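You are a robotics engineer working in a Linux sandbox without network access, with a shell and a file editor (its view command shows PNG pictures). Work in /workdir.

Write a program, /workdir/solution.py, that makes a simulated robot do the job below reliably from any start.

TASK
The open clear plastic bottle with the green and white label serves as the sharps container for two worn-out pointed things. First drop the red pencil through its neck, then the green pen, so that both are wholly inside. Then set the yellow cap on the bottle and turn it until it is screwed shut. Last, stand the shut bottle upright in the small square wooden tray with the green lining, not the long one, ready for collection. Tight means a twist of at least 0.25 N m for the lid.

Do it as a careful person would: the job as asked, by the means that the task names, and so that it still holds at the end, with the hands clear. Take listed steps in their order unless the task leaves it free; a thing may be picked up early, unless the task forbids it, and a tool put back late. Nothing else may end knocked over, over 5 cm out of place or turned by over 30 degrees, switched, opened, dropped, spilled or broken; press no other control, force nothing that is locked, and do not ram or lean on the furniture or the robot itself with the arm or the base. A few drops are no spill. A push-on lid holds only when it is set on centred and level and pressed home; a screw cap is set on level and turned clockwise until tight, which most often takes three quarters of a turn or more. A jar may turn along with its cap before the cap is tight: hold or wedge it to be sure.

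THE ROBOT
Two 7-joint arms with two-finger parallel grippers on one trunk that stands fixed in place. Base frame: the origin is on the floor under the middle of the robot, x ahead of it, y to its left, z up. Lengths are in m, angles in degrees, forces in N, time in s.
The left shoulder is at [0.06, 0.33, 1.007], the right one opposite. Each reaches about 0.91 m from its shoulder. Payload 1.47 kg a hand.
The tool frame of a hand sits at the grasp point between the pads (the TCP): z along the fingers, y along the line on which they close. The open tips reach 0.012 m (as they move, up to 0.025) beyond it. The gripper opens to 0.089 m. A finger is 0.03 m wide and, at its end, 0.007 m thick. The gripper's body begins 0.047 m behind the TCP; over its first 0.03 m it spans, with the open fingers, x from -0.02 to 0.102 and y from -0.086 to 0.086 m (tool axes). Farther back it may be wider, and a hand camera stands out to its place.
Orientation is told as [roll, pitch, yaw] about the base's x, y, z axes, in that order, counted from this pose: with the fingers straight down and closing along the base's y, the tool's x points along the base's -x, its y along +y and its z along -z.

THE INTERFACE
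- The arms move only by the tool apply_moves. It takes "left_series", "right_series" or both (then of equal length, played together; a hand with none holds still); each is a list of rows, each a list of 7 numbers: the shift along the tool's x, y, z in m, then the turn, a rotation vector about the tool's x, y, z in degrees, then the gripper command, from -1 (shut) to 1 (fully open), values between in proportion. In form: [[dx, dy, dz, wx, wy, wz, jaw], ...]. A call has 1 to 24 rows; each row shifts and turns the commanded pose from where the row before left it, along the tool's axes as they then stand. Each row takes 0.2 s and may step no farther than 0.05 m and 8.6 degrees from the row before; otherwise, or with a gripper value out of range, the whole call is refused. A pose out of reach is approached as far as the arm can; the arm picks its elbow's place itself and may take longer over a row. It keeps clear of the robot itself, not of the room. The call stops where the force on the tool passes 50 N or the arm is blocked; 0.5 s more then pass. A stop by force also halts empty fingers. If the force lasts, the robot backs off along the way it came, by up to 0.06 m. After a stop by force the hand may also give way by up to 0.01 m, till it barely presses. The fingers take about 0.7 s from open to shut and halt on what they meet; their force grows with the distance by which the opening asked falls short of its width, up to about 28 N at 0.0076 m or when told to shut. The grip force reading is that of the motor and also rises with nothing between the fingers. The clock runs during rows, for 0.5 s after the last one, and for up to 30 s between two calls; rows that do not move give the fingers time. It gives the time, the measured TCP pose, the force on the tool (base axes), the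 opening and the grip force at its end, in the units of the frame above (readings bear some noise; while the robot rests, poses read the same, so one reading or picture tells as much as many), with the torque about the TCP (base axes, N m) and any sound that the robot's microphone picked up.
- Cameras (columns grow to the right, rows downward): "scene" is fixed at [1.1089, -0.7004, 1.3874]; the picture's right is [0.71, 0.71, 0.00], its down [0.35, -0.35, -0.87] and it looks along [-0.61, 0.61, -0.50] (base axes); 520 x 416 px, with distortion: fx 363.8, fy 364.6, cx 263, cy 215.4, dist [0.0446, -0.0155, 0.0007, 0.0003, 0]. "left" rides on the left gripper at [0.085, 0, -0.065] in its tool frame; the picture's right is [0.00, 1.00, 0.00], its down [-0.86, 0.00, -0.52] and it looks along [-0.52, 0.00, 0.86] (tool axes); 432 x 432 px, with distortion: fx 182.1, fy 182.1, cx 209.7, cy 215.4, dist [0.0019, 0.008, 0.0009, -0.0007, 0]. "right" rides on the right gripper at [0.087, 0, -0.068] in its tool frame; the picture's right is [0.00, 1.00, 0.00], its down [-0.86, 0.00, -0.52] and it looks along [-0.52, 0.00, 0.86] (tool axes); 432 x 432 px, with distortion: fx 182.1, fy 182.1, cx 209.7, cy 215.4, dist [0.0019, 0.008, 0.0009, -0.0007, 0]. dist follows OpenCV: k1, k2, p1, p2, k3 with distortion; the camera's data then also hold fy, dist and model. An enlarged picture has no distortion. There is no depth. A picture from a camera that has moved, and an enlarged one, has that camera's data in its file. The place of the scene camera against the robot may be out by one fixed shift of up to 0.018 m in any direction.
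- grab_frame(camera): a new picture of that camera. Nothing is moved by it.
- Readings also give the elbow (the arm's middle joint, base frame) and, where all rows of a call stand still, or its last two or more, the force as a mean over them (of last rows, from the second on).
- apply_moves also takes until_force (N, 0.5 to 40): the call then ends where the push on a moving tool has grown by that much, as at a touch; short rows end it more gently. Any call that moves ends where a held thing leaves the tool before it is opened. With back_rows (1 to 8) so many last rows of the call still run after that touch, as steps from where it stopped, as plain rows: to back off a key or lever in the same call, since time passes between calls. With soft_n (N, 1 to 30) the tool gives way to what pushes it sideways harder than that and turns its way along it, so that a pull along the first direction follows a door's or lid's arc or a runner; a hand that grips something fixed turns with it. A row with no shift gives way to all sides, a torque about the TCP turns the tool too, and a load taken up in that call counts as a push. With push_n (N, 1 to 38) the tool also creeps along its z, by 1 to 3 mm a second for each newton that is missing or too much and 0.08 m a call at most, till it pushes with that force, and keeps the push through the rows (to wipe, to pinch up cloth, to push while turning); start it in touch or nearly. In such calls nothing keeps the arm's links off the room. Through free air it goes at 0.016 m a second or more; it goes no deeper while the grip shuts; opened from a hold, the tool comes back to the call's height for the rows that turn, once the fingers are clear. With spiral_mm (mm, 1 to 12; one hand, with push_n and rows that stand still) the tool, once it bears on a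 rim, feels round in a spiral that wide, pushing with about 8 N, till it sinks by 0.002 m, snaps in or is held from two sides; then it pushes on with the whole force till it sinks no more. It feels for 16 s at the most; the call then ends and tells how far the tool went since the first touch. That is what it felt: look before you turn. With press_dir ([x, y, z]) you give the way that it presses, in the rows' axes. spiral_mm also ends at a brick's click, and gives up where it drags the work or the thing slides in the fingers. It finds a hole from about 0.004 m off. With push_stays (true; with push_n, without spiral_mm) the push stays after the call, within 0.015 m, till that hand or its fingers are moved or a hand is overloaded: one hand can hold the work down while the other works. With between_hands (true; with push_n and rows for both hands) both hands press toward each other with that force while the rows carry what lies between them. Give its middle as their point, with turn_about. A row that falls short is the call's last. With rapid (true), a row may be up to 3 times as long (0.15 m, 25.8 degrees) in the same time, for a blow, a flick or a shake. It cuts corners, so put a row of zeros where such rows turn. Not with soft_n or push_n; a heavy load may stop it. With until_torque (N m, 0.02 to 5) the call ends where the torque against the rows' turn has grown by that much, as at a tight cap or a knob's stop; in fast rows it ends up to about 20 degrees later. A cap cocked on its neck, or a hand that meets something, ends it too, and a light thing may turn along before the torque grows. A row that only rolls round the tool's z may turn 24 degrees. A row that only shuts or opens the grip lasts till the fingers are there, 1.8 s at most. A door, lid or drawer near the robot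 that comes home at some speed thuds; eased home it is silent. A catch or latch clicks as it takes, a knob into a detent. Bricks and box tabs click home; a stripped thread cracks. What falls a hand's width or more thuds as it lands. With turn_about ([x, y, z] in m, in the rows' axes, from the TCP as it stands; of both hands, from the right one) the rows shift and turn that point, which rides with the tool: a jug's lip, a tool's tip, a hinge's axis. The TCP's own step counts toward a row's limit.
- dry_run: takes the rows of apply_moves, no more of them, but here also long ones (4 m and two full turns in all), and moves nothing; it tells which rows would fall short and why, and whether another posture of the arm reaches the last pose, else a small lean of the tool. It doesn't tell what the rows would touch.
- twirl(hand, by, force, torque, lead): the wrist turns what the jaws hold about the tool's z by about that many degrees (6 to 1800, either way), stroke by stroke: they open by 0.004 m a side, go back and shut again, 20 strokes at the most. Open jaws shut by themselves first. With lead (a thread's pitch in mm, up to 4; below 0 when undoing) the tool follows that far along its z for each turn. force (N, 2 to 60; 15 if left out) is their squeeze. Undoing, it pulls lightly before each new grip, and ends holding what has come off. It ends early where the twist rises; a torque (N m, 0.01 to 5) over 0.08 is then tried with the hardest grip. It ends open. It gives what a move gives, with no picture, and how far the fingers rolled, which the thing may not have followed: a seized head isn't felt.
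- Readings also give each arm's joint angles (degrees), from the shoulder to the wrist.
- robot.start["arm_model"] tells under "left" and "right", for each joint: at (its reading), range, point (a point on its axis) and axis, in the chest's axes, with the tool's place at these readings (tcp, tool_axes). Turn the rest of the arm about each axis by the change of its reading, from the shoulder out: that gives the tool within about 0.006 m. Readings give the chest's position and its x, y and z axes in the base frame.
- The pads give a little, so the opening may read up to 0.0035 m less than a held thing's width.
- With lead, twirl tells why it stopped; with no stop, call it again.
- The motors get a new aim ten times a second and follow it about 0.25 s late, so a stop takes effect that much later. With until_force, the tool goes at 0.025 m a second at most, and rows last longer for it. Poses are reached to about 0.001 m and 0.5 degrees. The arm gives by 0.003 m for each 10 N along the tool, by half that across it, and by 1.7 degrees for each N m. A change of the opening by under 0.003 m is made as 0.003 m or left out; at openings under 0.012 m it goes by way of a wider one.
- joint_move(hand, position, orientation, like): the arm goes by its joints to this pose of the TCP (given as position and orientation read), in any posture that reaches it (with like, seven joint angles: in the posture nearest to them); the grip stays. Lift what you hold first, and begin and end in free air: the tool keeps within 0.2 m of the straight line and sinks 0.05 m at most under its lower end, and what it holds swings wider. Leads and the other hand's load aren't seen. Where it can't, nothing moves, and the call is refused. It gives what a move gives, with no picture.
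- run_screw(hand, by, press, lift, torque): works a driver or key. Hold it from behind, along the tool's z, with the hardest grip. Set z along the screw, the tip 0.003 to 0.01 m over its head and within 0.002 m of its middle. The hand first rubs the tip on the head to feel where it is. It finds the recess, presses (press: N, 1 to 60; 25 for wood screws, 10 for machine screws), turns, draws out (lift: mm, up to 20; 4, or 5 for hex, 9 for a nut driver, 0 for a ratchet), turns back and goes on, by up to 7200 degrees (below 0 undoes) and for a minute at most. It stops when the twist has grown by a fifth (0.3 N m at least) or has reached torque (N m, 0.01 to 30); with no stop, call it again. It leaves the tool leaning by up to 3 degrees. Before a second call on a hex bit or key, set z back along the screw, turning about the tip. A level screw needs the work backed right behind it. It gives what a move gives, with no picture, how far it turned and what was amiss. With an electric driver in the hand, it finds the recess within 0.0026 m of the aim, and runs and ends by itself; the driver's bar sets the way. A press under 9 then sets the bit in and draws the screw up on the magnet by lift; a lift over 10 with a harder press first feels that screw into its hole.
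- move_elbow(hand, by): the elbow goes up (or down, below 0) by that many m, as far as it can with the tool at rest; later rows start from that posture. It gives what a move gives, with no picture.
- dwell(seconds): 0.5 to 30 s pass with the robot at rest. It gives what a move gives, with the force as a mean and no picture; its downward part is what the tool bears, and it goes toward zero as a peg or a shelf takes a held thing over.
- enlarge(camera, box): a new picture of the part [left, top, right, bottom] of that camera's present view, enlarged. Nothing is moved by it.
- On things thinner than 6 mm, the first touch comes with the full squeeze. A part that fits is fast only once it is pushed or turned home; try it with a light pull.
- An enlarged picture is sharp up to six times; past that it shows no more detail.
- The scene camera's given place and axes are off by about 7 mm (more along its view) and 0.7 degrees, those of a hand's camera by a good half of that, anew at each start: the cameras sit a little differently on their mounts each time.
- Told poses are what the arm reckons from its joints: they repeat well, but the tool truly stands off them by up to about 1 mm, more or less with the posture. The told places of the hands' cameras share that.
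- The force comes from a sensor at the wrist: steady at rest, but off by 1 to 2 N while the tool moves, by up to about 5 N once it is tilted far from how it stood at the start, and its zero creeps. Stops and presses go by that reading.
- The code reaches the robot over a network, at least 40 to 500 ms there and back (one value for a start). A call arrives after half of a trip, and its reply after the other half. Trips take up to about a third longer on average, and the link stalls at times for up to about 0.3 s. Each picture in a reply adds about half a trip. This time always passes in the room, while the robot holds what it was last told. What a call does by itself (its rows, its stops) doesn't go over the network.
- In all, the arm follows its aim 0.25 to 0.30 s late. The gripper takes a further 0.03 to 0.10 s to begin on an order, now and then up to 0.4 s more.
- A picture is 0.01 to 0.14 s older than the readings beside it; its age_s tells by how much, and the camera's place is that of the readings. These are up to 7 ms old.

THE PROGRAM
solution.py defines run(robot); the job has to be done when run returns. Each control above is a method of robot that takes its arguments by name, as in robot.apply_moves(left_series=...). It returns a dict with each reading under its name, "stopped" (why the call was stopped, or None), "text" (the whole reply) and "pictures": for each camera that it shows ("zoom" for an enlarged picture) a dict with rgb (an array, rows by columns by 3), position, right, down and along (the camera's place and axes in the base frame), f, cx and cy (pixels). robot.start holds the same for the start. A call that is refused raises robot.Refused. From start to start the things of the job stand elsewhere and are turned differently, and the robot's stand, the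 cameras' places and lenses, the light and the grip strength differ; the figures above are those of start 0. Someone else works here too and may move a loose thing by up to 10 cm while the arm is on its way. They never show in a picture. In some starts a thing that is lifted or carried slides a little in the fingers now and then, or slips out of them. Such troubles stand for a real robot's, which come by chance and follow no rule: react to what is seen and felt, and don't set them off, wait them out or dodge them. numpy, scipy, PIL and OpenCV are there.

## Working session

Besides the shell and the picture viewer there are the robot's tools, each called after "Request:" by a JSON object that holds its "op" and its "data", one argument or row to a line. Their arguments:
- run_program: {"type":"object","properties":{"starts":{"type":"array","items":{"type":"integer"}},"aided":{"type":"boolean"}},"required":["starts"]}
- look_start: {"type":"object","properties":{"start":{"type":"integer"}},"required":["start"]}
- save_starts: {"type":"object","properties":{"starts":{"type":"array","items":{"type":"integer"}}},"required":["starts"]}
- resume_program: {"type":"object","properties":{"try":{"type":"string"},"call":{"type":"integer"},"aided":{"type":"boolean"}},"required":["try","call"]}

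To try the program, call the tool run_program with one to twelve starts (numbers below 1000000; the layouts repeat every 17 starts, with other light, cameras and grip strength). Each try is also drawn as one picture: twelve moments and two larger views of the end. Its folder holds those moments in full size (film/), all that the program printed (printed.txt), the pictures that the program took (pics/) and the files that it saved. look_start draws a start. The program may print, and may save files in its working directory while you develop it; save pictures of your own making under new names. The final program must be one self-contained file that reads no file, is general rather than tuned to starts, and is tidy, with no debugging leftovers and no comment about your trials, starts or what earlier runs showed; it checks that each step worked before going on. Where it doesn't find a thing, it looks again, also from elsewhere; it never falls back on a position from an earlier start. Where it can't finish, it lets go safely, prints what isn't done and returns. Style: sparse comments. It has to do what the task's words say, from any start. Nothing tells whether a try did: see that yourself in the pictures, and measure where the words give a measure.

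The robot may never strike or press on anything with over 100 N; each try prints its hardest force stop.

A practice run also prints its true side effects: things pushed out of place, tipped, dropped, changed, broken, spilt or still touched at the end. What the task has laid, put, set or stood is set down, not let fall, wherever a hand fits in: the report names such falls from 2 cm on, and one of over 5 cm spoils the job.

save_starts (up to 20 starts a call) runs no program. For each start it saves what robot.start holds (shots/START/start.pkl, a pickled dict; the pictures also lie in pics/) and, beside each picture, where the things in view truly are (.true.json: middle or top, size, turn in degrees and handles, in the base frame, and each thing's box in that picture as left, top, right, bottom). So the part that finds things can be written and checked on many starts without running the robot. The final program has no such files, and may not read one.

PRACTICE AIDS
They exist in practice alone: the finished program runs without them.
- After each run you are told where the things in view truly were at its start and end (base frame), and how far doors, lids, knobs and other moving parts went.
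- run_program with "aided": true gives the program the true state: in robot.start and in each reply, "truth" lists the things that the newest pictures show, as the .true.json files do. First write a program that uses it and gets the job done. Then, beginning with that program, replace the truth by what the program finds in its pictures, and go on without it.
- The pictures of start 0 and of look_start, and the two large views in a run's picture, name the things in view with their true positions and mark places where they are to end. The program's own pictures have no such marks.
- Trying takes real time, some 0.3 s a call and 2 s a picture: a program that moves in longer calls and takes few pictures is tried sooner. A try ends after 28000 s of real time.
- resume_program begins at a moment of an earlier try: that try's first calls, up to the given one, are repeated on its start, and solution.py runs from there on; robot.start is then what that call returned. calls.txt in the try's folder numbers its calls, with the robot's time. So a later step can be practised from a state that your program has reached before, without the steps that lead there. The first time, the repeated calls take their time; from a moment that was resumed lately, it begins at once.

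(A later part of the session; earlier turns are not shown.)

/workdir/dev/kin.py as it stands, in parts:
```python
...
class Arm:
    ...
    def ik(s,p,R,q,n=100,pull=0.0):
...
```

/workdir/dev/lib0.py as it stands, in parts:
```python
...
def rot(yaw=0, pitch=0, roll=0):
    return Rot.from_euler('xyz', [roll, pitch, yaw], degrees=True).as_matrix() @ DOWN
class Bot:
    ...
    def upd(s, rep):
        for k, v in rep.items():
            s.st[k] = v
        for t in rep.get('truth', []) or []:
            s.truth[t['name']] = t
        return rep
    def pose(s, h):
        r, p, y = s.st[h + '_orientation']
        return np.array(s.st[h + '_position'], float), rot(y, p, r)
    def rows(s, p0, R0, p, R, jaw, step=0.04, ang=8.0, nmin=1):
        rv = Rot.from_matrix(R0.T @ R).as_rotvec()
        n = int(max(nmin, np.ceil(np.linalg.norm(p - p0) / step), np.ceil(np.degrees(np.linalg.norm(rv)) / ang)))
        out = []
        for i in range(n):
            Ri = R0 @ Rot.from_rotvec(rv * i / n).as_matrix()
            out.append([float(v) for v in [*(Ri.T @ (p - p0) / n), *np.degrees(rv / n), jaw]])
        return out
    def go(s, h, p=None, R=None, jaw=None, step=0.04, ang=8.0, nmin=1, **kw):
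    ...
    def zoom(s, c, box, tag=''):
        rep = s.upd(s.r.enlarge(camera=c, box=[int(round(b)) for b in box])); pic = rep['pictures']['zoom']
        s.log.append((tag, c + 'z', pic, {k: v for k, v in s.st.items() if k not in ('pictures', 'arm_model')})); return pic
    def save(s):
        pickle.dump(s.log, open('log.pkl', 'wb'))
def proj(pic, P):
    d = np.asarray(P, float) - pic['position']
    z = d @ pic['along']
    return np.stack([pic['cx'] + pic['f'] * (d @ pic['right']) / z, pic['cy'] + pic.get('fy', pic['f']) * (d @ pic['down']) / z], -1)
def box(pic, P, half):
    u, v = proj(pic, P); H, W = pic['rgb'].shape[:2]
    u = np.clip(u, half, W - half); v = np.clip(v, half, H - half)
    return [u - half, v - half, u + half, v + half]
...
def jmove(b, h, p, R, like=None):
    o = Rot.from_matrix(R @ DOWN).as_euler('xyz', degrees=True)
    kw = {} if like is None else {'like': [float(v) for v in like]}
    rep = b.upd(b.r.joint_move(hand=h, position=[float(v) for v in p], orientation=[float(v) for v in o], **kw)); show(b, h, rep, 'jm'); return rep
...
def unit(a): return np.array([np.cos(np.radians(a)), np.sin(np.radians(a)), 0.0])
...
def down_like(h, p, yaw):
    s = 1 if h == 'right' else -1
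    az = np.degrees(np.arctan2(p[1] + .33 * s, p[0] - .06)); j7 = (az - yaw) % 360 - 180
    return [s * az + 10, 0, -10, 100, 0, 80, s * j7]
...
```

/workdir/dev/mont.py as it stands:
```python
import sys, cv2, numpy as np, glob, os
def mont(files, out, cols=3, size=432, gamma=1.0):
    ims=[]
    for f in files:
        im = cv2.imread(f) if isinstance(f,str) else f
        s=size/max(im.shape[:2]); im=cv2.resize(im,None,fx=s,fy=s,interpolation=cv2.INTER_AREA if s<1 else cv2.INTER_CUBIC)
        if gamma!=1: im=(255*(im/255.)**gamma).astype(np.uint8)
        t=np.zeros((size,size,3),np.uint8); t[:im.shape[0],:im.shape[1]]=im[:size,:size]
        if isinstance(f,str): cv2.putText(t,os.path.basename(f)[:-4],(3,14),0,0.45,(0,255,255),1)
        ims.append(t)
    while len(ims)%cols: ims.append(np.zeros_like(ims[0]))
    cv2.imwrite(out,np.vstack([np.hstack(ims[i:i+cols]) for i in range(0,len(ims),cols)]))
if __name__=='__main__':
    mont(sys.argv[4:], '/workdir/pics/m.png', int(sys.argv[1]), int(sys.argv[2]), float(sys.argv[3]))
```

```bash
cd /workdir/dev && cat > e6.py <<'EOF'
def both(b, pl, Rl, pr, Rr):
    n = max(len(b.rows(*b.pose('left'), np.array(pl), Rl, 1)), len(b.rows(*b.pose('right'), np.array(pr), Rr, 1)))
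    b.upd(b.r.apply_moves(left_series=b.rows(*b.pose('left'), np.array(pl), Rl, 1, nmin=n), right_series=b.rows(*b.pose('right'), np.array(pr), Rr, 1, nmin=n)))
def run(robot):
    b = Bot(robot)
    for c in ('left', 'right', 'scene'):
        b.log.append(('start', c, robot.start['pictures'][c], {k: v for k, v in b.st.items() if k not in ('pictures', 'arm_model')}))
    both(b, [0.62, 0.2, 1.12], rot(0), [0.62, -0.22, 1.12], rot(0))
    for h in ('left', 'right'):
        b.zoom(h, [0, 20, 230, 250], 'survey'); b.zoom(h, [202, 20, 432, 250], 'survey')
    B = np.array(b.truth['water bottle']['centre']); ring = np.array([B[0], B[1], 0.947])
    b.go('right', [0.45, -0.42, 1.12], rot(-40))
    def look(tag, R, cam, half, joint=None):
        p = cam - R @ CAM
        if joint is not None: jmove(b, 'left', p, R, down_like('left', p, joint))
        else: b.go('left', p, R)
        p, R = b.pose('left')
        pic = dict(position=p + R @ CAM, right=R[:, 1], down=R @ [-0.856, 0, -0.517], along=R @ [-0.517, 0, 0.856], f=182.1, cx=209.7, cy=215.4, rgb=np.zeros((432, 432)))
        b.zoom('left', box(pic, ring, half), tag)
    look('v0', rot(20), ring + 0.3 * Z, 36, 20)
    look('v1', rot(20), ring + 0.15 * Z, 45)
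    look('v2', rot(110), ring + 0.17 * Z - 0.0865 * unit(110), 40, 110)
    look('v3', rot(200), ring + 0.15 * Z, 45, 200)
    look('v4', rot(270), ring + 0.17 * Z - 0.0865 * unit(270), 40, 270)
    al = np.degrees(np.arctan2(B[1] + .33, B[0] - .06)) - 40
    look('v5', rot(al - 90, -45), ring + 0.21 * unit(al + 90) + 0.135 * Z, 40)
    b.log.append(('truth', None, None, b.truth))
    b.save()
EOF
cat lib0.py e6.py > ../solution.py
```

```text
(no output)
```

Request:
{"op": "run_program", "data": {
  "starts": [18,19,20,21,22,23],
  "aided": true
}}

```text
start 18: the program crashed; ended at 5 s after 7 calls; force stops 0; side effects: none; picture: runs/007_start18/film.png
truly, at the start (base frame, m): pencil middle [0.637, 0.022, 0.754], turned -85.0 degrees; water bottle middle [0.522, -0.064, 0.856], turned 29.0 degrees; pen middle [0.456, -0.443, 0.755], turned 57.0 degrees; weighing tray top [0.476, 0.345, 0.755], turned 178.0 degrees
truly, at the end (base frame, m): pencil middle [0.637, 0.022, 0.754], turned -85.0 degrees; water bottle middle [0.522, -0.064, 0.856], turned 29.0 degrees; pen middle [0.456, -0.443, 0.755], turned 57.0 degrees; weighing tray top [0.476, 0.345, 0.755], turned 178.0 degrees; lid middle [0.58, 0.12, 0.756], turned -90.0 degrees; sponge middle [0.75, 0.265, 0.766]; kitchen scale tare button middle [0.764, 0.365, 0.769], slid to -0.0 (shut 0.0, open 0.002); weighing tray middle [0.476, 0.345, 0.758], turned 178.0 degrees; rubber stamp middle [0.87, 0.09, 0.789], turned -80.0 degrees
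truly, parts that move: clock rocker turns from -6 (shut) to 6 (open) degrees: -6 at the start, -6 to -6 on the way, -6 at the end; battery lid turns from 0 (shut) to 88 (open) degrees: -0 at the start, -0 to -0 on the way, -0 at the end; battery lid catch slides from 0 (shut) to 9 (open) mm: 0 at the start, 0 to 0 on the way, 0 at the end; kitchen scale tare button slides from 0 (shut) to 2 (open) mm: -0 at the start, -0 to -0 on the way, -0 at the end; clock minutes button slides from 0 (shut) to 3 (open) mm: -0 at the start, -0 to -0 on the way, -0 at the end; clock start button slides from 0 (shut) to 3 (open) mm: -0 at the start, -0 to -0 on the way, -0 at the end; clock reset button slides from 0 (shut) to 3 (open) mm: -0 at the start, -0 to -0 on the way, -0 at the end; clock power switch slides from 0 (shut) to 14 (open) mm: 14 at the start, 14 to 14 on the way, 14 at the end
go right [ 0.45 -0.42  1.12] err [-0.8 -0.3 -0.8] 0.1 [28.0, -18.0, -33.5, 106.7, -9.8, 88.4, -143.8] F [0.2, 0.2, -0.7] [-0.03, 0.04, -0.01] gap 0.0889 0.0 [] t 5.1
Traceback (most recent call last):
  File "solution.py", line 97, in run
    look('v0', rot(20), ring + 0.3 * Z, 36, 20)
    ~~~~^^^^^^^^^^^^^^^^^^^^^^^^^^^^^^^^^^^^^^^
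  File "solution.py", line 92, in look
    if joint is not None: jmove(b, 'left', p, R, down_like('left', p, joint))
                          ~~~~~^^^^^^^^^^^^^^^^^^^^^^^^^^^^^^^^^^^^^^^^^^^^^^
  File "solution.py", line 63, in jmove
    rep = b.upd(b.r.joint_move(hand=h, position=[float(v) for v in p], orientation=[float(v) for v in o], **kw)); show(b, h, rep, 'jm'); return rep
                ~~~~~~~~~~~~~~^^^^^^^^^^^^^^^^^^^^^^^^^^^^^^^^^^^^^^^^^^^^^^^^^^^^^^^^^^^^^^^^^^^^^^^^^^^^^^^^^
Refused: it found no way there; nothing moved

start 19: the program crashed; ended at 7 s after 7 calls; force stops 0; side effects: none; picture: runs/007_start19/film.png
truly, at the start (base frame, m): pencil middle [0.618, 0.032, 0.754], turned -151.0 degrees; water bottle middle [0.636, -0.135, 0.856], turned -13.0 degrees; pen middle [0.615, -0.325, 0.755], turned 104.0 degrees; weighing tray top [0.586, 0.314, 0.755], turned 156.0 degrees
truly, at the end (base frame, m): pencil middle [0.618, 0.032, 0.754], turned -151.0 degrees; water bottle middle [0.636, -0.135, 0.856], turned -13.0 degrees; pen middle [0.615, -0.325, 0.755], turned 104.0 degrees; weighing tray top [0.586, 0.314, 0.755], turned 156.0 degrees; lid middle [0.63, 0.12, 0.756], turned -90.0 degrees; weighing tray middle [0.586, 0.314, 0.758], turned 156.0 degrees; sponge middle [0.8, 0.265, 0.766]; kitchen scale tare button middle [0.814, 0.365, 0.769], slid to -0.0 (shut 0.0, open 0.002)
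truly, parts that move: clock rocker turns from -6 (shut) to 6 (open) degrees: -6 at the start, -6 to -6 on the way, -6 at the end; clock minutes button slides from 0 (shut) to 3 (open) mm: -0 at the start, -0 to -0 on the way, -0 at the end; battery lid turns from 0 (shut) to 88 (open) degrees: -0 at the start, -0 to -0 on the way, -0 at the end; battery lid catch slides from 0 (shut) to 9 (open) mm: 0 at the start, 0 to 0 on the way, 0 at the end; clock start button slides from 0 (shut) to 3 (open) mm: -0 at the start, -0 to -0 on the way, -0 at the end; clock reset button slides from 0 (shut) to 3 (open) mm: -0 at the start, -0 to -0 on the way, -0 at the end; clock power switch slides from 0 (shut) to 14 (open) mm: 14 at the start, 14 to 14 on the way, 14 at the end; kitchen scale tare button slides from 0 (shut) to 2 (open) mm: -0 at the start, -0 to -0 on the way, -0 at the end
go right [ 0.45 -0.42  1.12] err [ 1.2 -0.2 -1.6] 0.14 [27.9, -17.4, -33.6, 106.4, -9.5, 88.4, -144.1] F [-0.3, 0.6, 0.3] [-0.09, -0.05, 0.0] gap 0.0887 0.0 [] t 6.6
Traceback (most recent call last):
  File "solution.py", line 97, in run
    look('v0', rot(20), ring + 0.3 * Z, 36, 20)
    ~~~~^^^^^^^^^^^^^^^^^^^^^^^^^^^^^^^^^^^^^^^
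  File "solution.py", line 92, in look
    if joint is not None: jmove(b, 'left', p, R, down_like('left', p, joint))
                          ~~~~~^^^^^^^^^^^^^^^^^^^^^^^^^^^^^^^^^^^^^^^^^^^^^^
  File "solution.py", line 63, in jmove
    rep = b.upd(b.r.joint_move(hand=h, position=[float(v) for v in p], orientation=[float(v) for v in o], **kw)); show(b, h, rep, 'jm'); return rep
                ~~~~~~~~~~~~~~^^^^^^^^^^^^^^^^^^^^^^^^^^^^^^^^^^^^^^^^^^^^^^^^^^^^^^^^^^^^^^^^^^^^^^^^^^^^^^^^^
Refused: it found no way there; nothing moved

start 20: the program crashed; ended at 7 s after 7 calls; force stops 0; side effects: none; picture: runs/007_start20/film.png
truly, at the start (base frame, m): pencil middle [0.453, -0.109, 0.754], turned 94.0 degrees; water bottle middle [0.671, 0.021, 0.856], turned -32.0 degrees; pen middle [0.511, -0.358, 0.755], turned 167.0 degrees; weighing tray top [0.622, 0.256, 0.755], turned 2.0 degrees
truly, at the end (base frame, m): pencil middle [0.453, -0.109, 0.754], turned 94.0 degrees; water bottle middle [0.671, 0.021, 0.856], turned -32.0 degrees; pen middle [0.511, -0.358, 0.755], turned 167.0 degrees; weighing tray top [0.622, 0.256, 0.755], turned 2.0 degrees; weighing tray middle [0.622, 0.256, 0.758], turned 2.0 degrees; lid middle [0.58, 0.12, 0.756], turned -90.0 degrees; sponge middle [0.75, 0.265, 0.766]; rubber stamp middle [0.87, 0.09, 0.789], turned -80.0 degrees; clock power switch middle [0.721, -0.335, 0.772], slid to 0.014 (shut 0.0, open 0.014)
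truly, parts that move: clock rocker turns from -6 (shut) to 6 (open) degrees: -6 at the start, -6 to -6 on the way, -6 at the end; clock minutes button slides from 0 (shut) to 3 (open) mm: -0 at the start, -0 to -0 on the way, -0 at the end; clock start button slides from 0 (shut) to 3 (open) mm: -0 at the start, -0 to -0 on the way, -0 at the end; clock reset button slides from 0 (shut) to 3 (open) mm: -0 at the start, -0 to -0 on the way, -0 at the end; clock power switch slides from 0 (shut) to 14 (open) mm: 14 at the start, 14 to 14 on the way, 14 at the end; battery lid turns from 0 (shut) to 88 (open) degrees: -0 at the start, -0 to -0 on the way, -0 at the end; battery lid catch slides from 0 (shut) to 9 (open) mm: 0 at the start, 0 to 0 on the way, 0 at the end; kitchen scale tare button slides from 0 (shut) to 2 (open) mm: -0 at the start, -0 to -0 on the way, -0 at the end
go right [ 0.45 -0.42  1.12] err [ 1.1 -0.7 -0.8] 0.22 [27.6, -17.4, -33.5, 106.4, -9.3, 88.4, -144.4] F [-0.1, 0.1, -0.1] [-0.02, -0.03, -0.01] gap 0.0889 0.0 [] t 6.8
Traceback (most recent call last):
  File "solution.py", line 97, in run
    look('v0', rot(20), ring + 0.3 * Z, 36, 20)
    ~~~~^^^^^^^^^^^^^^^^^^^^^^^^^^^^^^^^^^^^^^^
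  File "solution.py", line 92, in look
    if joint is not None: jmove(b, 'left', p, R, down_like('left', p, joint))
                          ~~~~~^^^^^^^^^^^^^^^^^^^^^^^^^^^^^^^^^^^^^^^^^^^^^^
  File "solution.py", line 63, in jmove
    rep = b.upd(b.r.joint_move(hand=h, position=[float(v) for v in p], orientation=[float(v) for v in o], **kw)); show(b, h, rep, 'jm'); return rep
                ~~~~~~~~~~~~~~^^^^^^^^^^^^^^^^^^^^^^^^^^^^^^^^^^^^^^^^^^^^^^^^^^^^^^^^^^^^^^^^^^^^^^^^^^^^^^^^^
Refused: it found no way there; nothing moved

start 21: the program crashed; ended at 7 s after 7 calls; force stops 0; side effects: none; picture: runs/007_start21/film.png
truly, at the start (base frame, m): pencil middle [0.636, -0.103, 0.754], turned 36.0 degrees; water bottle middle [0.536, 0.136, 0.856], turned 37.0 degrees; pen middle [0.523, -0.178, 0.755], turned 100.0 degrees; weighing tray top [0.521, 0.304, 0.755], turned 10.0 degrees
truly, at the end (base frame, m): pencil middle [0.636, -0.103, 0.754], turned 36.0 degrees; water bottle middle [0.536, 0.136, 0.856], turned 37.0 degrees; pen middle [0.523, -0.178, 0.755], turned 100.0 degrees; weighing tray top [0.521, 0.304, 0.755], turned 10.0 degrees; lid middle [0.63, 0.17, 0.756], turned -90.0 degrees; weighing tray middle [0.521, 0.304, 0.758], turned 10.0 degrees; sponge middle [0.8, 0.315, 0.766]
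truly, parts that move: clock rocker turns from -6 (shut) to 6 (open) degrees: -6 at the start, -6 to -6 on the way, -6 at the end; clock reset button slides from 0 (shut) to 3 (open) mm: -0 at the start, -0 to -0 on the way, -0 at the end; clock start button slides from 0 (shut) to 3 (open) mm: -0 at the start, -0 to -0 on the way, -0 at the end; clock minutes button slides from 0 (shut) to 3 (open) mm: -0 at the start, -0 to -0 on the way, -0 at the end; clock power switch slides from 0 (shut) to 14 (open) mm: 14 at the start, 14 to 14 on the way, 14 at the end; battery lid turns from 0 (shut) to 88 (open) degrees: -0 at the start, -0 to -0 on the way, -0 at the end; battery lid catch slides from 0 (shut) to 9 (open) mm: 0 at the start, 0 to 0 on the way, 0 at the end
go right [ 0.45 -0.42  1.12] err [ 1.  -1.3 -1.4] 0.25 [11.7, -15.3, -20.8, 106.8, -5.3, 87.5, -148.3] F [-0.4, 0.0, 0.2] [0.0, -0.05, 0.0] gap 0.0887 0.1 [] t 7.0
Traceback (most recent call last):
  File "solution.py", line 97, in run
    look('v0', rot(20), ring + 0.3 * Z, 36, 20)
    ~~~~^^^^^^^^^^^^^^^^^^^^^^^^^^^^^^^^^^^^^^^
  File "solution.py", line 92, in look
    if joint is not None: jmove(b, 'left', p, R, down_like('left', p, joint))
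                          ~~~~~^^^^^^^^^^^^^^^^^^^^^^^^^^^^^^^^^^^^^^^^^^^^^^
  File "solution.py", line 63, in jmove
    rep = b.upd(b.r.joint_move(hand=h, position=[float(v) for v in p], orientation=[float(v) for v in o], **kw)); show(b, h, rep, 'jm'); return rep
                ~~~~~~~~~~~~~~^^^^^^^^^^^^^^^^^^^^^^^^^^^^^^^^^^^^^^^^^^^^^^^^^^^^^^^^^^^^^^^^^^^^^^^^^^^^^^^^^
Refused: it found no way there; nothing moved

start 22: the program crashed; ended at 7 s after 7 calls; force stops 0; side effects: none; picture: runs/007_start22/film.png
truly, at the start (base frame, m): pencil middle [0.564, -0.176, 0.754], turned 108.0 degrees; water bottle middle [0.636, -0.034, 0.856], turned 36.0 degrees; pen middle [0.595, -0.5, 0.755], turned -135.0 degrees; weighing tray top [0.583, 0.226, 0.755], turned 31.0 degrees
truly, at the end (base frame, m): pencil middle [0.564, -0.176, 0.754], turned 108.0 degrees; water bottle middle [0.636, -0.034, 0.856], turned 36.0 degrees; pen middle [0.595, -0.5, 0.755], turned -135.0 degrees; weighing tray top [0.583, 0.226, 0.755], turned 31.0 degrees; weighing tray middle [0.583, 0.226, 0.758], turned 31.0 degrees; lid middle [0.58, 0.12, 0.756], turned -90.0 degrees; sponge middle [0.75, 0.265, 0.766]; rubber stamp middle [0.87, 0.09, 0.789], turned -80.0 degrees
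truly, parts that move: clock rocker turns from -6 (shut) to 6 (open) degrees: -6 at the start, -6 to -6 on the way, -6 at the end; battery lid turns from 0 (shut) to 88 (open) degrees: -0 at the start, -0 to -0 on the way, -0 at the end; battery lid catch slides from 0 (shut) to 9 (open) mm: 0 at the start, 0 to 0 on the way, 0 at the end; clock reset button slides from 0 (shut) to 3 (open) mm: -0 at the start, -0 to -0 on the way, -0 at the end; kitchen scale tare button slides from 0 (shut) to 2 (open) mm: -0 at the start, -0 to -0 on the way, -0 at the end; clock minutes button slides from 0 (shut) to 3 (open) mm: -0 at the start, -0 to -0 on the way, -0 at the end; clock start button slides from 0 (shut) to 3 (open) mm: -0 at the start, -0 to -0 on the way, -0 at the end; clock power switch slides from 0 (shut) to 14 (open) mm: 14 at the start, 14 to 14 on the way, 14 at the end
go right [ 0.45 -0.42  1.12] err [ 0.9 -0.4  0.4] 0.25 [27.4, -17.3, -33.2, 106.1, -9.2, 88.5, -144.4] F [0.1, 0.0, 0.1] [-0.01, 0.02, -0.01] gap 0.0887 0.1 [] t 7.2
Traceback (most recent call last):
  File "solution.py", line 97, in run
    look('v0', rot(20), ring + 0.3 * Z, 36, 20)
    ~~~~^^^^^^^^^^^^^^^^^^^^^^^^^^^^^^^^^^^^^^^
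  File "solution.py", line 92, in look
    if joint is not None: jmove(b, 'left', p, R, down_like('left', p, joint))
                          ~~~~~^^^^^^^^^^^^^^^^^^^^^^^^^^^^^^^^^^^^^^^^^^^^^^
  File "solution.py", line 63, in jmove
    rep = b.upd(b.r.joint_move(hand=h, position=[float(v) for v in p], orientation=[float(v) for v in o], **kw)); show(b, h, rep, 'jm'); return rep
                ~~~~~~~~~~~~~~^^^^^^^^^^^^^^^^^^^^^^^^^^^^^^^^^^^^^^^^^^^^^^^^^^^^^^^^^^^^^^^^^^^^^^^^^^^^^^^^^
Refused: it found no way there; nothing moved

start 23: the program crashed; ended at 6 s after 7 calls; force stops 0; side effects: none; picture: runs/007_start23/film.png
truly, at the start (base frame, m): pencil middle [0.586, -0.14, 0.754], turned 79.0 degrees; water bottle middle [0.624, 0.058, 0.856], turned -41.0 degrees; pen middle [0.712, -0.195, 0.755], turned -86.0 degrees; weighing tray top [0.785, 0.108, 0.755], turned -79.0 degrees
truly, at the end (base frame, m): pencil middle [0.586, -0.14, 0.754], turned 79.0 degrees; water bottle middle [0.624, 0.058, 0.856], turned -41.0 degrees; pen middle [0.712, -0.195, 0.755], turned -86.0 degrees; weighing tray top [0.785, 0.108, 0.755], turned -79.0 degrees; lid middle [0.68, 0.17, 0.756], turned -90.0 degrees; weighing tray middle [0.785, 0.108, 0.758], turned -79.0 degrees; sponge middle [0.85, 0.315, 0.766]
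truly, parts that move: clock rocker turns from -6 (shut) to 6 (open) degrees: -6 at the start, -6 to -6 on the way, -6 at the end; clock reset button slides from 0 (shut) to 3 (open) mm: -0 at the start, -0 to -0 on the way, -0 at the end; clock start button slides from 0 (shut) to 3 (open) mm: -0 at the start, -0 to -0 on the way, -0 at the end; clock power switch slides from 0 (shut) to 14 (open) mm: 14 at the start, 14 to 14 on the way, 14 at the end; clock minutes button slides from 0 (shut) to 3 (open) mm: -0 at the start, -0 to -0 on the way, -0 at the end; battery lid turns from 0 (shut) to 88 (open) degrees: -0 at the start, -0 to -0 on the way, -0 at the end
go right [ 0.45 -0.42  1.12] err [-0.2  0.6 -0.6] 0.14 [17.8, -16.1, -25.4, 106.7, -6.8, 88.0, -146.7] F [-0.3, 0.0, -0.4] [0.01, -0.03, -0.01] gap 0.0887 0.1 [] t 5.6
Traceback (most recent call last):
  File "solution.py", line 97, in run
    look('v0', rot(20), ring + 0.3 * Z, 36, 20)
    ~~~~^^^^^^^^^^^^^^^^^^^^^^^^^^^^^^^^^^^^^^^
  File "solution.py", line 92, in look
    if joint is not None: jmove(b, 'left', p, R, down_like('left', p, joint))
                          ~~~~~^^^^^^^^^^^^^^^^^^^^^^^^^^^^^^^^^^^^^^^^^^^^^^
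  File "solution.py", line 63, in jmove
    rep = b.upd(b.r.joint_move(hand=h, position=[float(v) for v in p], orientation=[float(v) for v in o], **kw)); show(b, h, rep, 'jm'); return rep
                ~~~~~~~~~~~~~~^^^^^^^^^^^^^^^^^^^^^^^^^^^^^^^^^^^^^^^^^^^^^^^^^^^^^^^^^^^^^^^^^^^^^^^^^^^^^^^^^
Refused: it found no way there; nothing moved
```

```bash
cd /workdir; ls -l --time-style=full-iso runs/007_start*/printed.txt | cut -c30-; cat > dev/k2.py <<'EOF'
from kin import *
a=Arm('left')
for z in [0.776,0.85,0.9,0.985,1.01,1.04,1.08,1.12,1.18]:
    best=0
    for d in np.arange(0.45,0.8,0.005):
        q,ok=a.ik(np.array([0.06+d,0.33,z]),rot(90),[0,30,0,70,0,70,-90],200)
        if ok: best=(round(d,3),q.round(0))
    print(z,best)
a=Arm('right')
for B in [(0.49,0.134),(0.47,-0.1),(0.52,-0.064),(0.636,-0.135),(0.6,0.03),(0.68,0),(0.73,0.17),(0.8,0.2)]:
  az=np.degrees(np.arctan2(B[1]+.33,B[0]-.06))
  for d in [35,45,55]:
    al=az+d; u=np.array([np.cos(np.radians(al)),np.sin(np.radians(al)),0]); out=[]
    for z,back,t in [(1.12,0.1,90),(1.0,0.02,90),(0.858,0.09,75),(0.858,0.0,75)]:
        q,ok=a.ik(np.array([*B,z])-back*u,rot(al,-t),[az+15,35,-35,105,118,85,45],200); out.append((ok,q.round(0).astype(int).tolist()))
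    print(B,d,*out[::3],all(o[0] for o in out))
EOF
cd dev; python3 k2.py
```

```text
 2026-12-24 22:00:30.168179219 +0000 runs/007_start18/printed.txt
 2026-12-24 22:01:02.408180398 +0000 runs/007_start19/printed.txt
 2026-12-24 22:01:03.208180427 +0000 runs/007_start20/printed.txt
 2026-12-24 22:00:31.576179271 +0000 runs/007_start21/printed.txt
 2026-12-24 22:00:30.132179218 +0000 runs/007_start22/printed.txt
 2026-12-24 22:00:30.168179219 +0000 runs/007_start23/printed.txt
0.776 (np.float64(0.72), array([  0.,  71.,  -0.,  37.,   0.,  72., -90.]))
0.85 (np.float64(0.715), array([  0.,  65.,  -0.,  35.,   0.,  80., -90.]))
0.9 (np.float64(0.705), array([  0.,  60.,  -0.,  37.,   0.,  83., -90.]))
0.985 (np.float64(0.68), array([  0.,  52.,  -0.,  36.,   0.,  92., -90.]))
1.01 (np.float64(0.67), array([  0.,  50.,  -0.,  36.,   0.,  94., -90.]))
1.04 (np.float64(0.66), array([  0.,  50.,  -0.,  30.,   0.,  99., -90.]))
1.08 (np.float64(0.64), array([  0.,  48.,  -0.,  28.,   0., 105., -90.]))
1.12 (np.float64(0.615), array([  0.,  43.,  -0.,  29.,   0., 108., -90.]))
1.18 (np.float64(0.57), array([  0.,  37.,  -0.,  28.,   0., 115., -90.]))
(0.49, 0.134) 35 (True, [69, -8, -45, 130, 106, 62, 49]) (True, [67, 35, -36, 119, 128, 69, 37]) True
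(0.49, 0.134) 45 (True, [62, 6, -47, 121, 101, 82, 55]) (True, [63, 40, -37, 114, 118, 78, 40]) True
(0.49, 0.134) 55 (True, [53, 19, -46, 108, 100, 99, 59]) (True, [59, 45, -37, 106, 110, 87, 42]) True
(0.47, -0.1) 35 (True, [34, -46, -38, 157, 83, 51, 58]) (True, [51, 14, -43, 150, 120, 72, 22]) True
(0.47, -0.1) 45 (True, [36, -32, -46, 147, 77, 69, 57]) (True, [48, 19, -44, 144, 108, 80, 25]) True
(0.47, -0.1) 55 (True, [39, -14, -53, 135, 76, 90, 55]) (True, [45, 25, -44, 137, 99, 89, 26]) True
(0.52, -0.064) 35 (True, [44, -32, -41, 147, 93, 52, 51]) (True, [52, 22, -39, 139, 124, 72, 28]) True
(0.52, -0.064) 45 (True, [44, -18, -48, 138, 86, 73, 54]) (True, [48, 27, -41, 134, 113, 80, 30]) True
(0.52, -0.064) 55 (True, [40, 0, -52, 126, 86, 95, 54]) (True, [45, 33, -41, 126, 104, 89, 32]) True
(0.636, -0.135) 35 (True, [39, -13, -44, 135, 103, 59, 49]) (True, [39, 32, -36, 125, 127, 70, 35]) True
(0.636, -0.135) 45 (True, [34, 0, -48, 125, 98, 80, 54]) (True, [35, 37, -37, 119, 117, 79, 38]) True
(0.636, -0.135) 55 (True, [26, 15, -47, 113, 97, 99, 57]) (True, [31, 42, -38, 111, 108, 88, 39]) True
(0.6, 0.03) 35 (True, [55, -4, -45, 128, 108, 63, 50]) (True, [53, 38, -35, 116, 128, 69, 39]) True
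(0.6, 0.03) 45 (True, [48, 9, -46, 118, 103, 83, 56]) (True, [49, 42, -36, 110, 118, 78, 42]) True
(0.6, 0.03) 55 (True, [39, 22, -45, 105, 102, 99, 60]) (True, [45, 47, -37, 102, 111, 87, 44]) True
(0.68, 0) 35 (True, [48, 8, -44, 118, 113, 67, 53]) (True, [45, 45, -34, 103, 129, 66, 45]) True
(0.68, 0) 45 (True, [40, 19, -44, 107, 109, 84, 59]) (True, [41, 49, -35, 97, 120, 76, 48]) True
(0.68, 0) 55 (True, [30, 31, -41, 93, 108, 99, 64]) (True, [37, 55, -36, 88, 113, 85, 50]) True
(0.73, 0.17) 35 (True, [49, 35, -39, 87, 123, 68, 65]) (True, [46, 69, -34, 60, 128, 56, 64]) True
(0.73, 0.17) 45 (True, [39, 45, -38, 72, 120, 81, 72]) (True, [40, 76, -35, 47, 122, 66, 69]) True
(0.73, 0.17) 55 (True, [27, 60, -35, 46, 120, 89, 81]) (False, [29, 98, -95, 15, 173, 76, 87]) False
(0.8, 0.2) 35 (True, [41, 52, -38, 60, 127, 64, 75]) (False, [35, 99, -95, 15, 173, 50, 94]) False
(0.8, 0.2) 45 (False, [28, 79, -80, 23, 164, 75, 97]) (False, [32, 98, -95, 15, 173, 61, 91]) False
(0.8, 0.2) 55 (False, [21, 81, -85, 15, 173, 82, 98]) (False, [30, 98, -96, 15, 173, 72, 88]) False
```

```bash
cd /workdir; cat > dev/c1.py <<'EOF'
import pickle,numpy as np,json,cv2
np.set_printoptions(precision=2,suppress=True,linewidth=200)
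from lib0 import proj
np.set_printoptions(precision=2,suppress=True,linewidth=200)
for s in range(17):
    d=pickle.load(open(f'/workdir/shots/{s}/start.pkl','rb')); out=[]
    for h in ['left','right']:
        p=d['pictures'][h]; im=p['rgb'].astype(float)
        fl=np.median(im[100:150,60:370].reshape(-1,3),0); body=np.median(im[400:,130:300].reshape(-1,3),0)
        P=np.array([[x,y,0.75] for x in np.linspace(.53,.66,10) for y in np.linspace(-.3,.3,40)]); uv=proj(p,P).astype(int); tb=np.median(im[uv[:,1],uv[:,0]],0)
        out+= [h[0],int(fl[1]),(fl/fl[1])[::2],int(body[1]),((body/fl)/(body/fl)[1])[::2],int(tb[1]),((tb/fl)/(tb/fl)[1])[::2],'|']
    print(s,*out)
EOF
cd dev; python3 c1.py; cd ..; python3 dev/mont.py 4 400 0.8 $(ls runs/007_start{18,19,22}/pics/*zoom.png)
```

```text
0 l 57 [0.96 0.91] 102 [1.01 0.95] 51 [1.1  0.86] | r 62 [0.94 0.9 ] 97 [1.02 0.96] 58 [1.11 0.9 ] |
1 l 54 [1.02 0.93] 94 [1.01 0.93] 54 [1.11 0.84] | r 49 [1.02 0.9 ] 77 [1.01 0.97] 63 [1.09 0.9 ] |
2 l 63 [0.87 0.98] 110 [1.02 0.94] 59 [1.13 0.88] | r 60 [0.95 0.93] 97 [1.01 0.94] 65 [1.12 0.91] |
3 l 51 [1.02 0.9 ] 92 [0.99 0.94] 57 [1.08 0.88] | r 47 [0.98 0.91] 74 [1.01 0.95] 65 [1.08 0.89] |
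4 l 80 [0.96 0.91] 139 [1.   0.95] 63 [1.1  0.85] | r 81 [0.94 0.94] 115 [1.02 0.95] 64 [1.12 0.87] |
5 l 56 [1.   0.84] 98 [1.   0.96] 50 [1.12 0.88] | r 61 [0.98 0.87] 102 [1.01 0.95] 68 [1.09 0.9 ] |
6 l 48 [0.96 0.96] 90 [1.01 0.95] 50 [1.11 0.86] | r 54 [0.96 0.94] 75 [1.02 0.95] 59 [1.09 0.92] |
7 l 42 [1.05 0.88] 83 [0.99 0.93] 50 [1.13 0.84] | r 55 [1.02 0.89] 87 [1.   0.98] 68 [1.09 0.88] |
8 l 58 [0.98 0.93] 101 [1.02 0.97] 49 [1.1  0.88] | r 62 [1.   0.95] 105 [1.   0.94] 56 [1.11 0.88] |
9 l 63 [1.02 0.86] 107 [1.   0.97] 68 [1.04 0.89] | r 53 [0.98 0.87] 78 [1.02 0.97] 60 [1.09 0.9 ] |
10 l 55 [0.91 0.95] 93 [1.02 0.96] 55 [1.1  0.88] | r 58 [1.02 0.88] 88 [1.01 0.96] 63 [1.09 0.9 ] |
11 l 53 [1.02 0.87] 91 [1.01 0.97] 51 [1.15 0.88] | r 65 [1.06 0.86] 94 [1.   0.95] 70 [1.07 0.88] |
12 l 63 [1.03 0.87] 122 [0.99 0.97] 52 [1.1  0.86] | r 62 [1.   0.89] 94 [0.99 0.95] 59 [1.13 0.88] |
13 l 44 [1.02 0.89] 89 [1.   0.96] 54 [1.11 0.88] | r 30 [0.97 0.93] 56 [1.02 0.92] 48 [1.09 0.88] |
14 l 59 [1.02 0.85] 100 [0.99 0.97] 65 [1.09 0.91] | r 48 [1.04 0.85] 78 [0.98 0.95] 55 [1.14 0.89] |
15 l 60 [1.03 0.9 ] 102 [1.   0.97] 46 [1.09 0.89] | r 67 [1.   0.91] 95 [1.   0.96] 57 [1.09 0.89] |
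16 l 53 [1.04 0.87] 115 [0.99 0.95] 59 [1.06 0.86] | r 65 [0.98 0.86] 102 [1.01 0.97] 70 [1.08 0.88] |
```

View /workdir/pics/m.png

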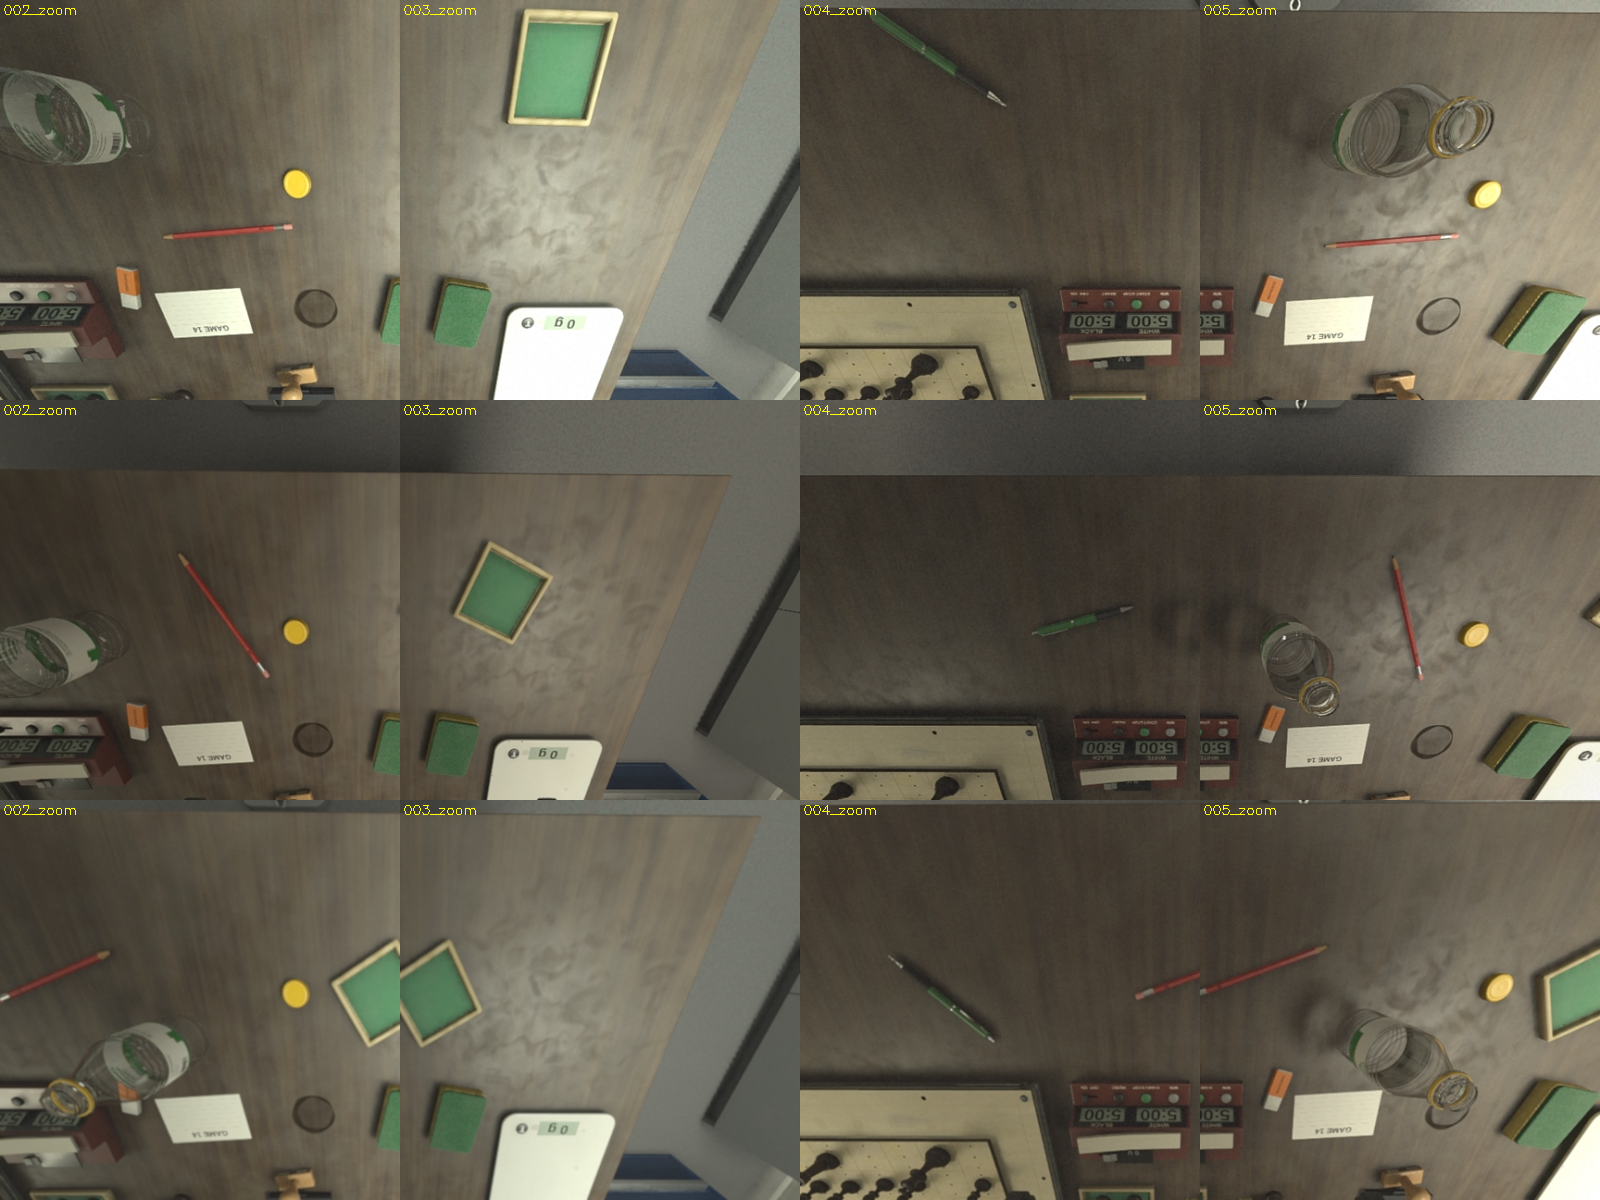

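```bash
cd /workdir/dev; cat > c2.py <<'EOF'
import pickle,numpy as np,cv2
from mont import mont
L=pickle.load(open('../runs/002_start0/log.pkl','rb'))+pickle.load(open('../runs/004_start0/log.pkl','rb'))
def get(tag,c,k=0): return [l[2] for l in L if l[0]==tag and l[1]==c][k]
def proj(pic,P):
    d=P-pic['position']; z=d@pic['along']
    return np.stack([pic['cx']+pic['f']*(d@pic['right'])/z,pic['cy']+pic['f']*(d@pic['down'])/z],-1).astype(np.float32)
def patch(pic,o,e1,e2,h1,h2,res):
    a,b=np.meshgrid(np.arange(-h1,h1,res),np.arange(-h2,h2,res)); uv=proj(pic,np.array(o)+a[...,None]*e1+b[...,None]*e2)
    im=cv2.remap(pic['rgb'],uv[...,0],uv[...,1],cv2.INTER_CUBIC)[...,::-1].copy(); im=(255*(im/255.)**.7).astype(np.uint8)
    for k in np.arange(-h1,h1,0.005): x=int(round((k+h1)/res)); cv2.line(im,(x,0),(x,12 if abs(k*100-round(k*100))<.01 else 6),(255,255,0),1)
    for k in np.arange(-h2,h2,0.005): x=int(round((k+h2)/res)); cv2.line(im,(0,x),(8,x),(255,255,0),1)
    return im
u=lambda a:np.array([np.cos(np.radians(a)),np.sin(np.radians(a)),0])
A=patch(get('pencil','rightz'),[.446,-.298,.754],u(65),u(155),.1,.015,.0002)
B=patch(get('pen','rightz'),[.603,-.491,.755],u(164),u(254),.1,.015,.0002)
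C=patch(get('neck3','leftz'),[.489,.134,.948],u(0),u(90),.025,.025,.0001)
D=patch(get('pen_dropped','right'),[.510,.020,.950],u(88),np.array([0,0,-1.]),.025,.025,.0001)
E=patch(get('pen_dropped','leftz'),[.510,.020,.950],u(-2),np.array([0,0,-1.]),.025,.025,.0001)
F=patch(get('all','leftz'),[.626,.301,.760],u(-3),u(87),.05,.05,.0002)
cv2.imwrite('../pics/m.png',np.vstack([A[:,:1000],B[:,:1000],np.hstack([C[:500,:500],D[:500,:500]]),np.hstack([E[:500,:500],F[:500,:500]])]))
EOF
python3 c2.py
```

```text
(no output)
```

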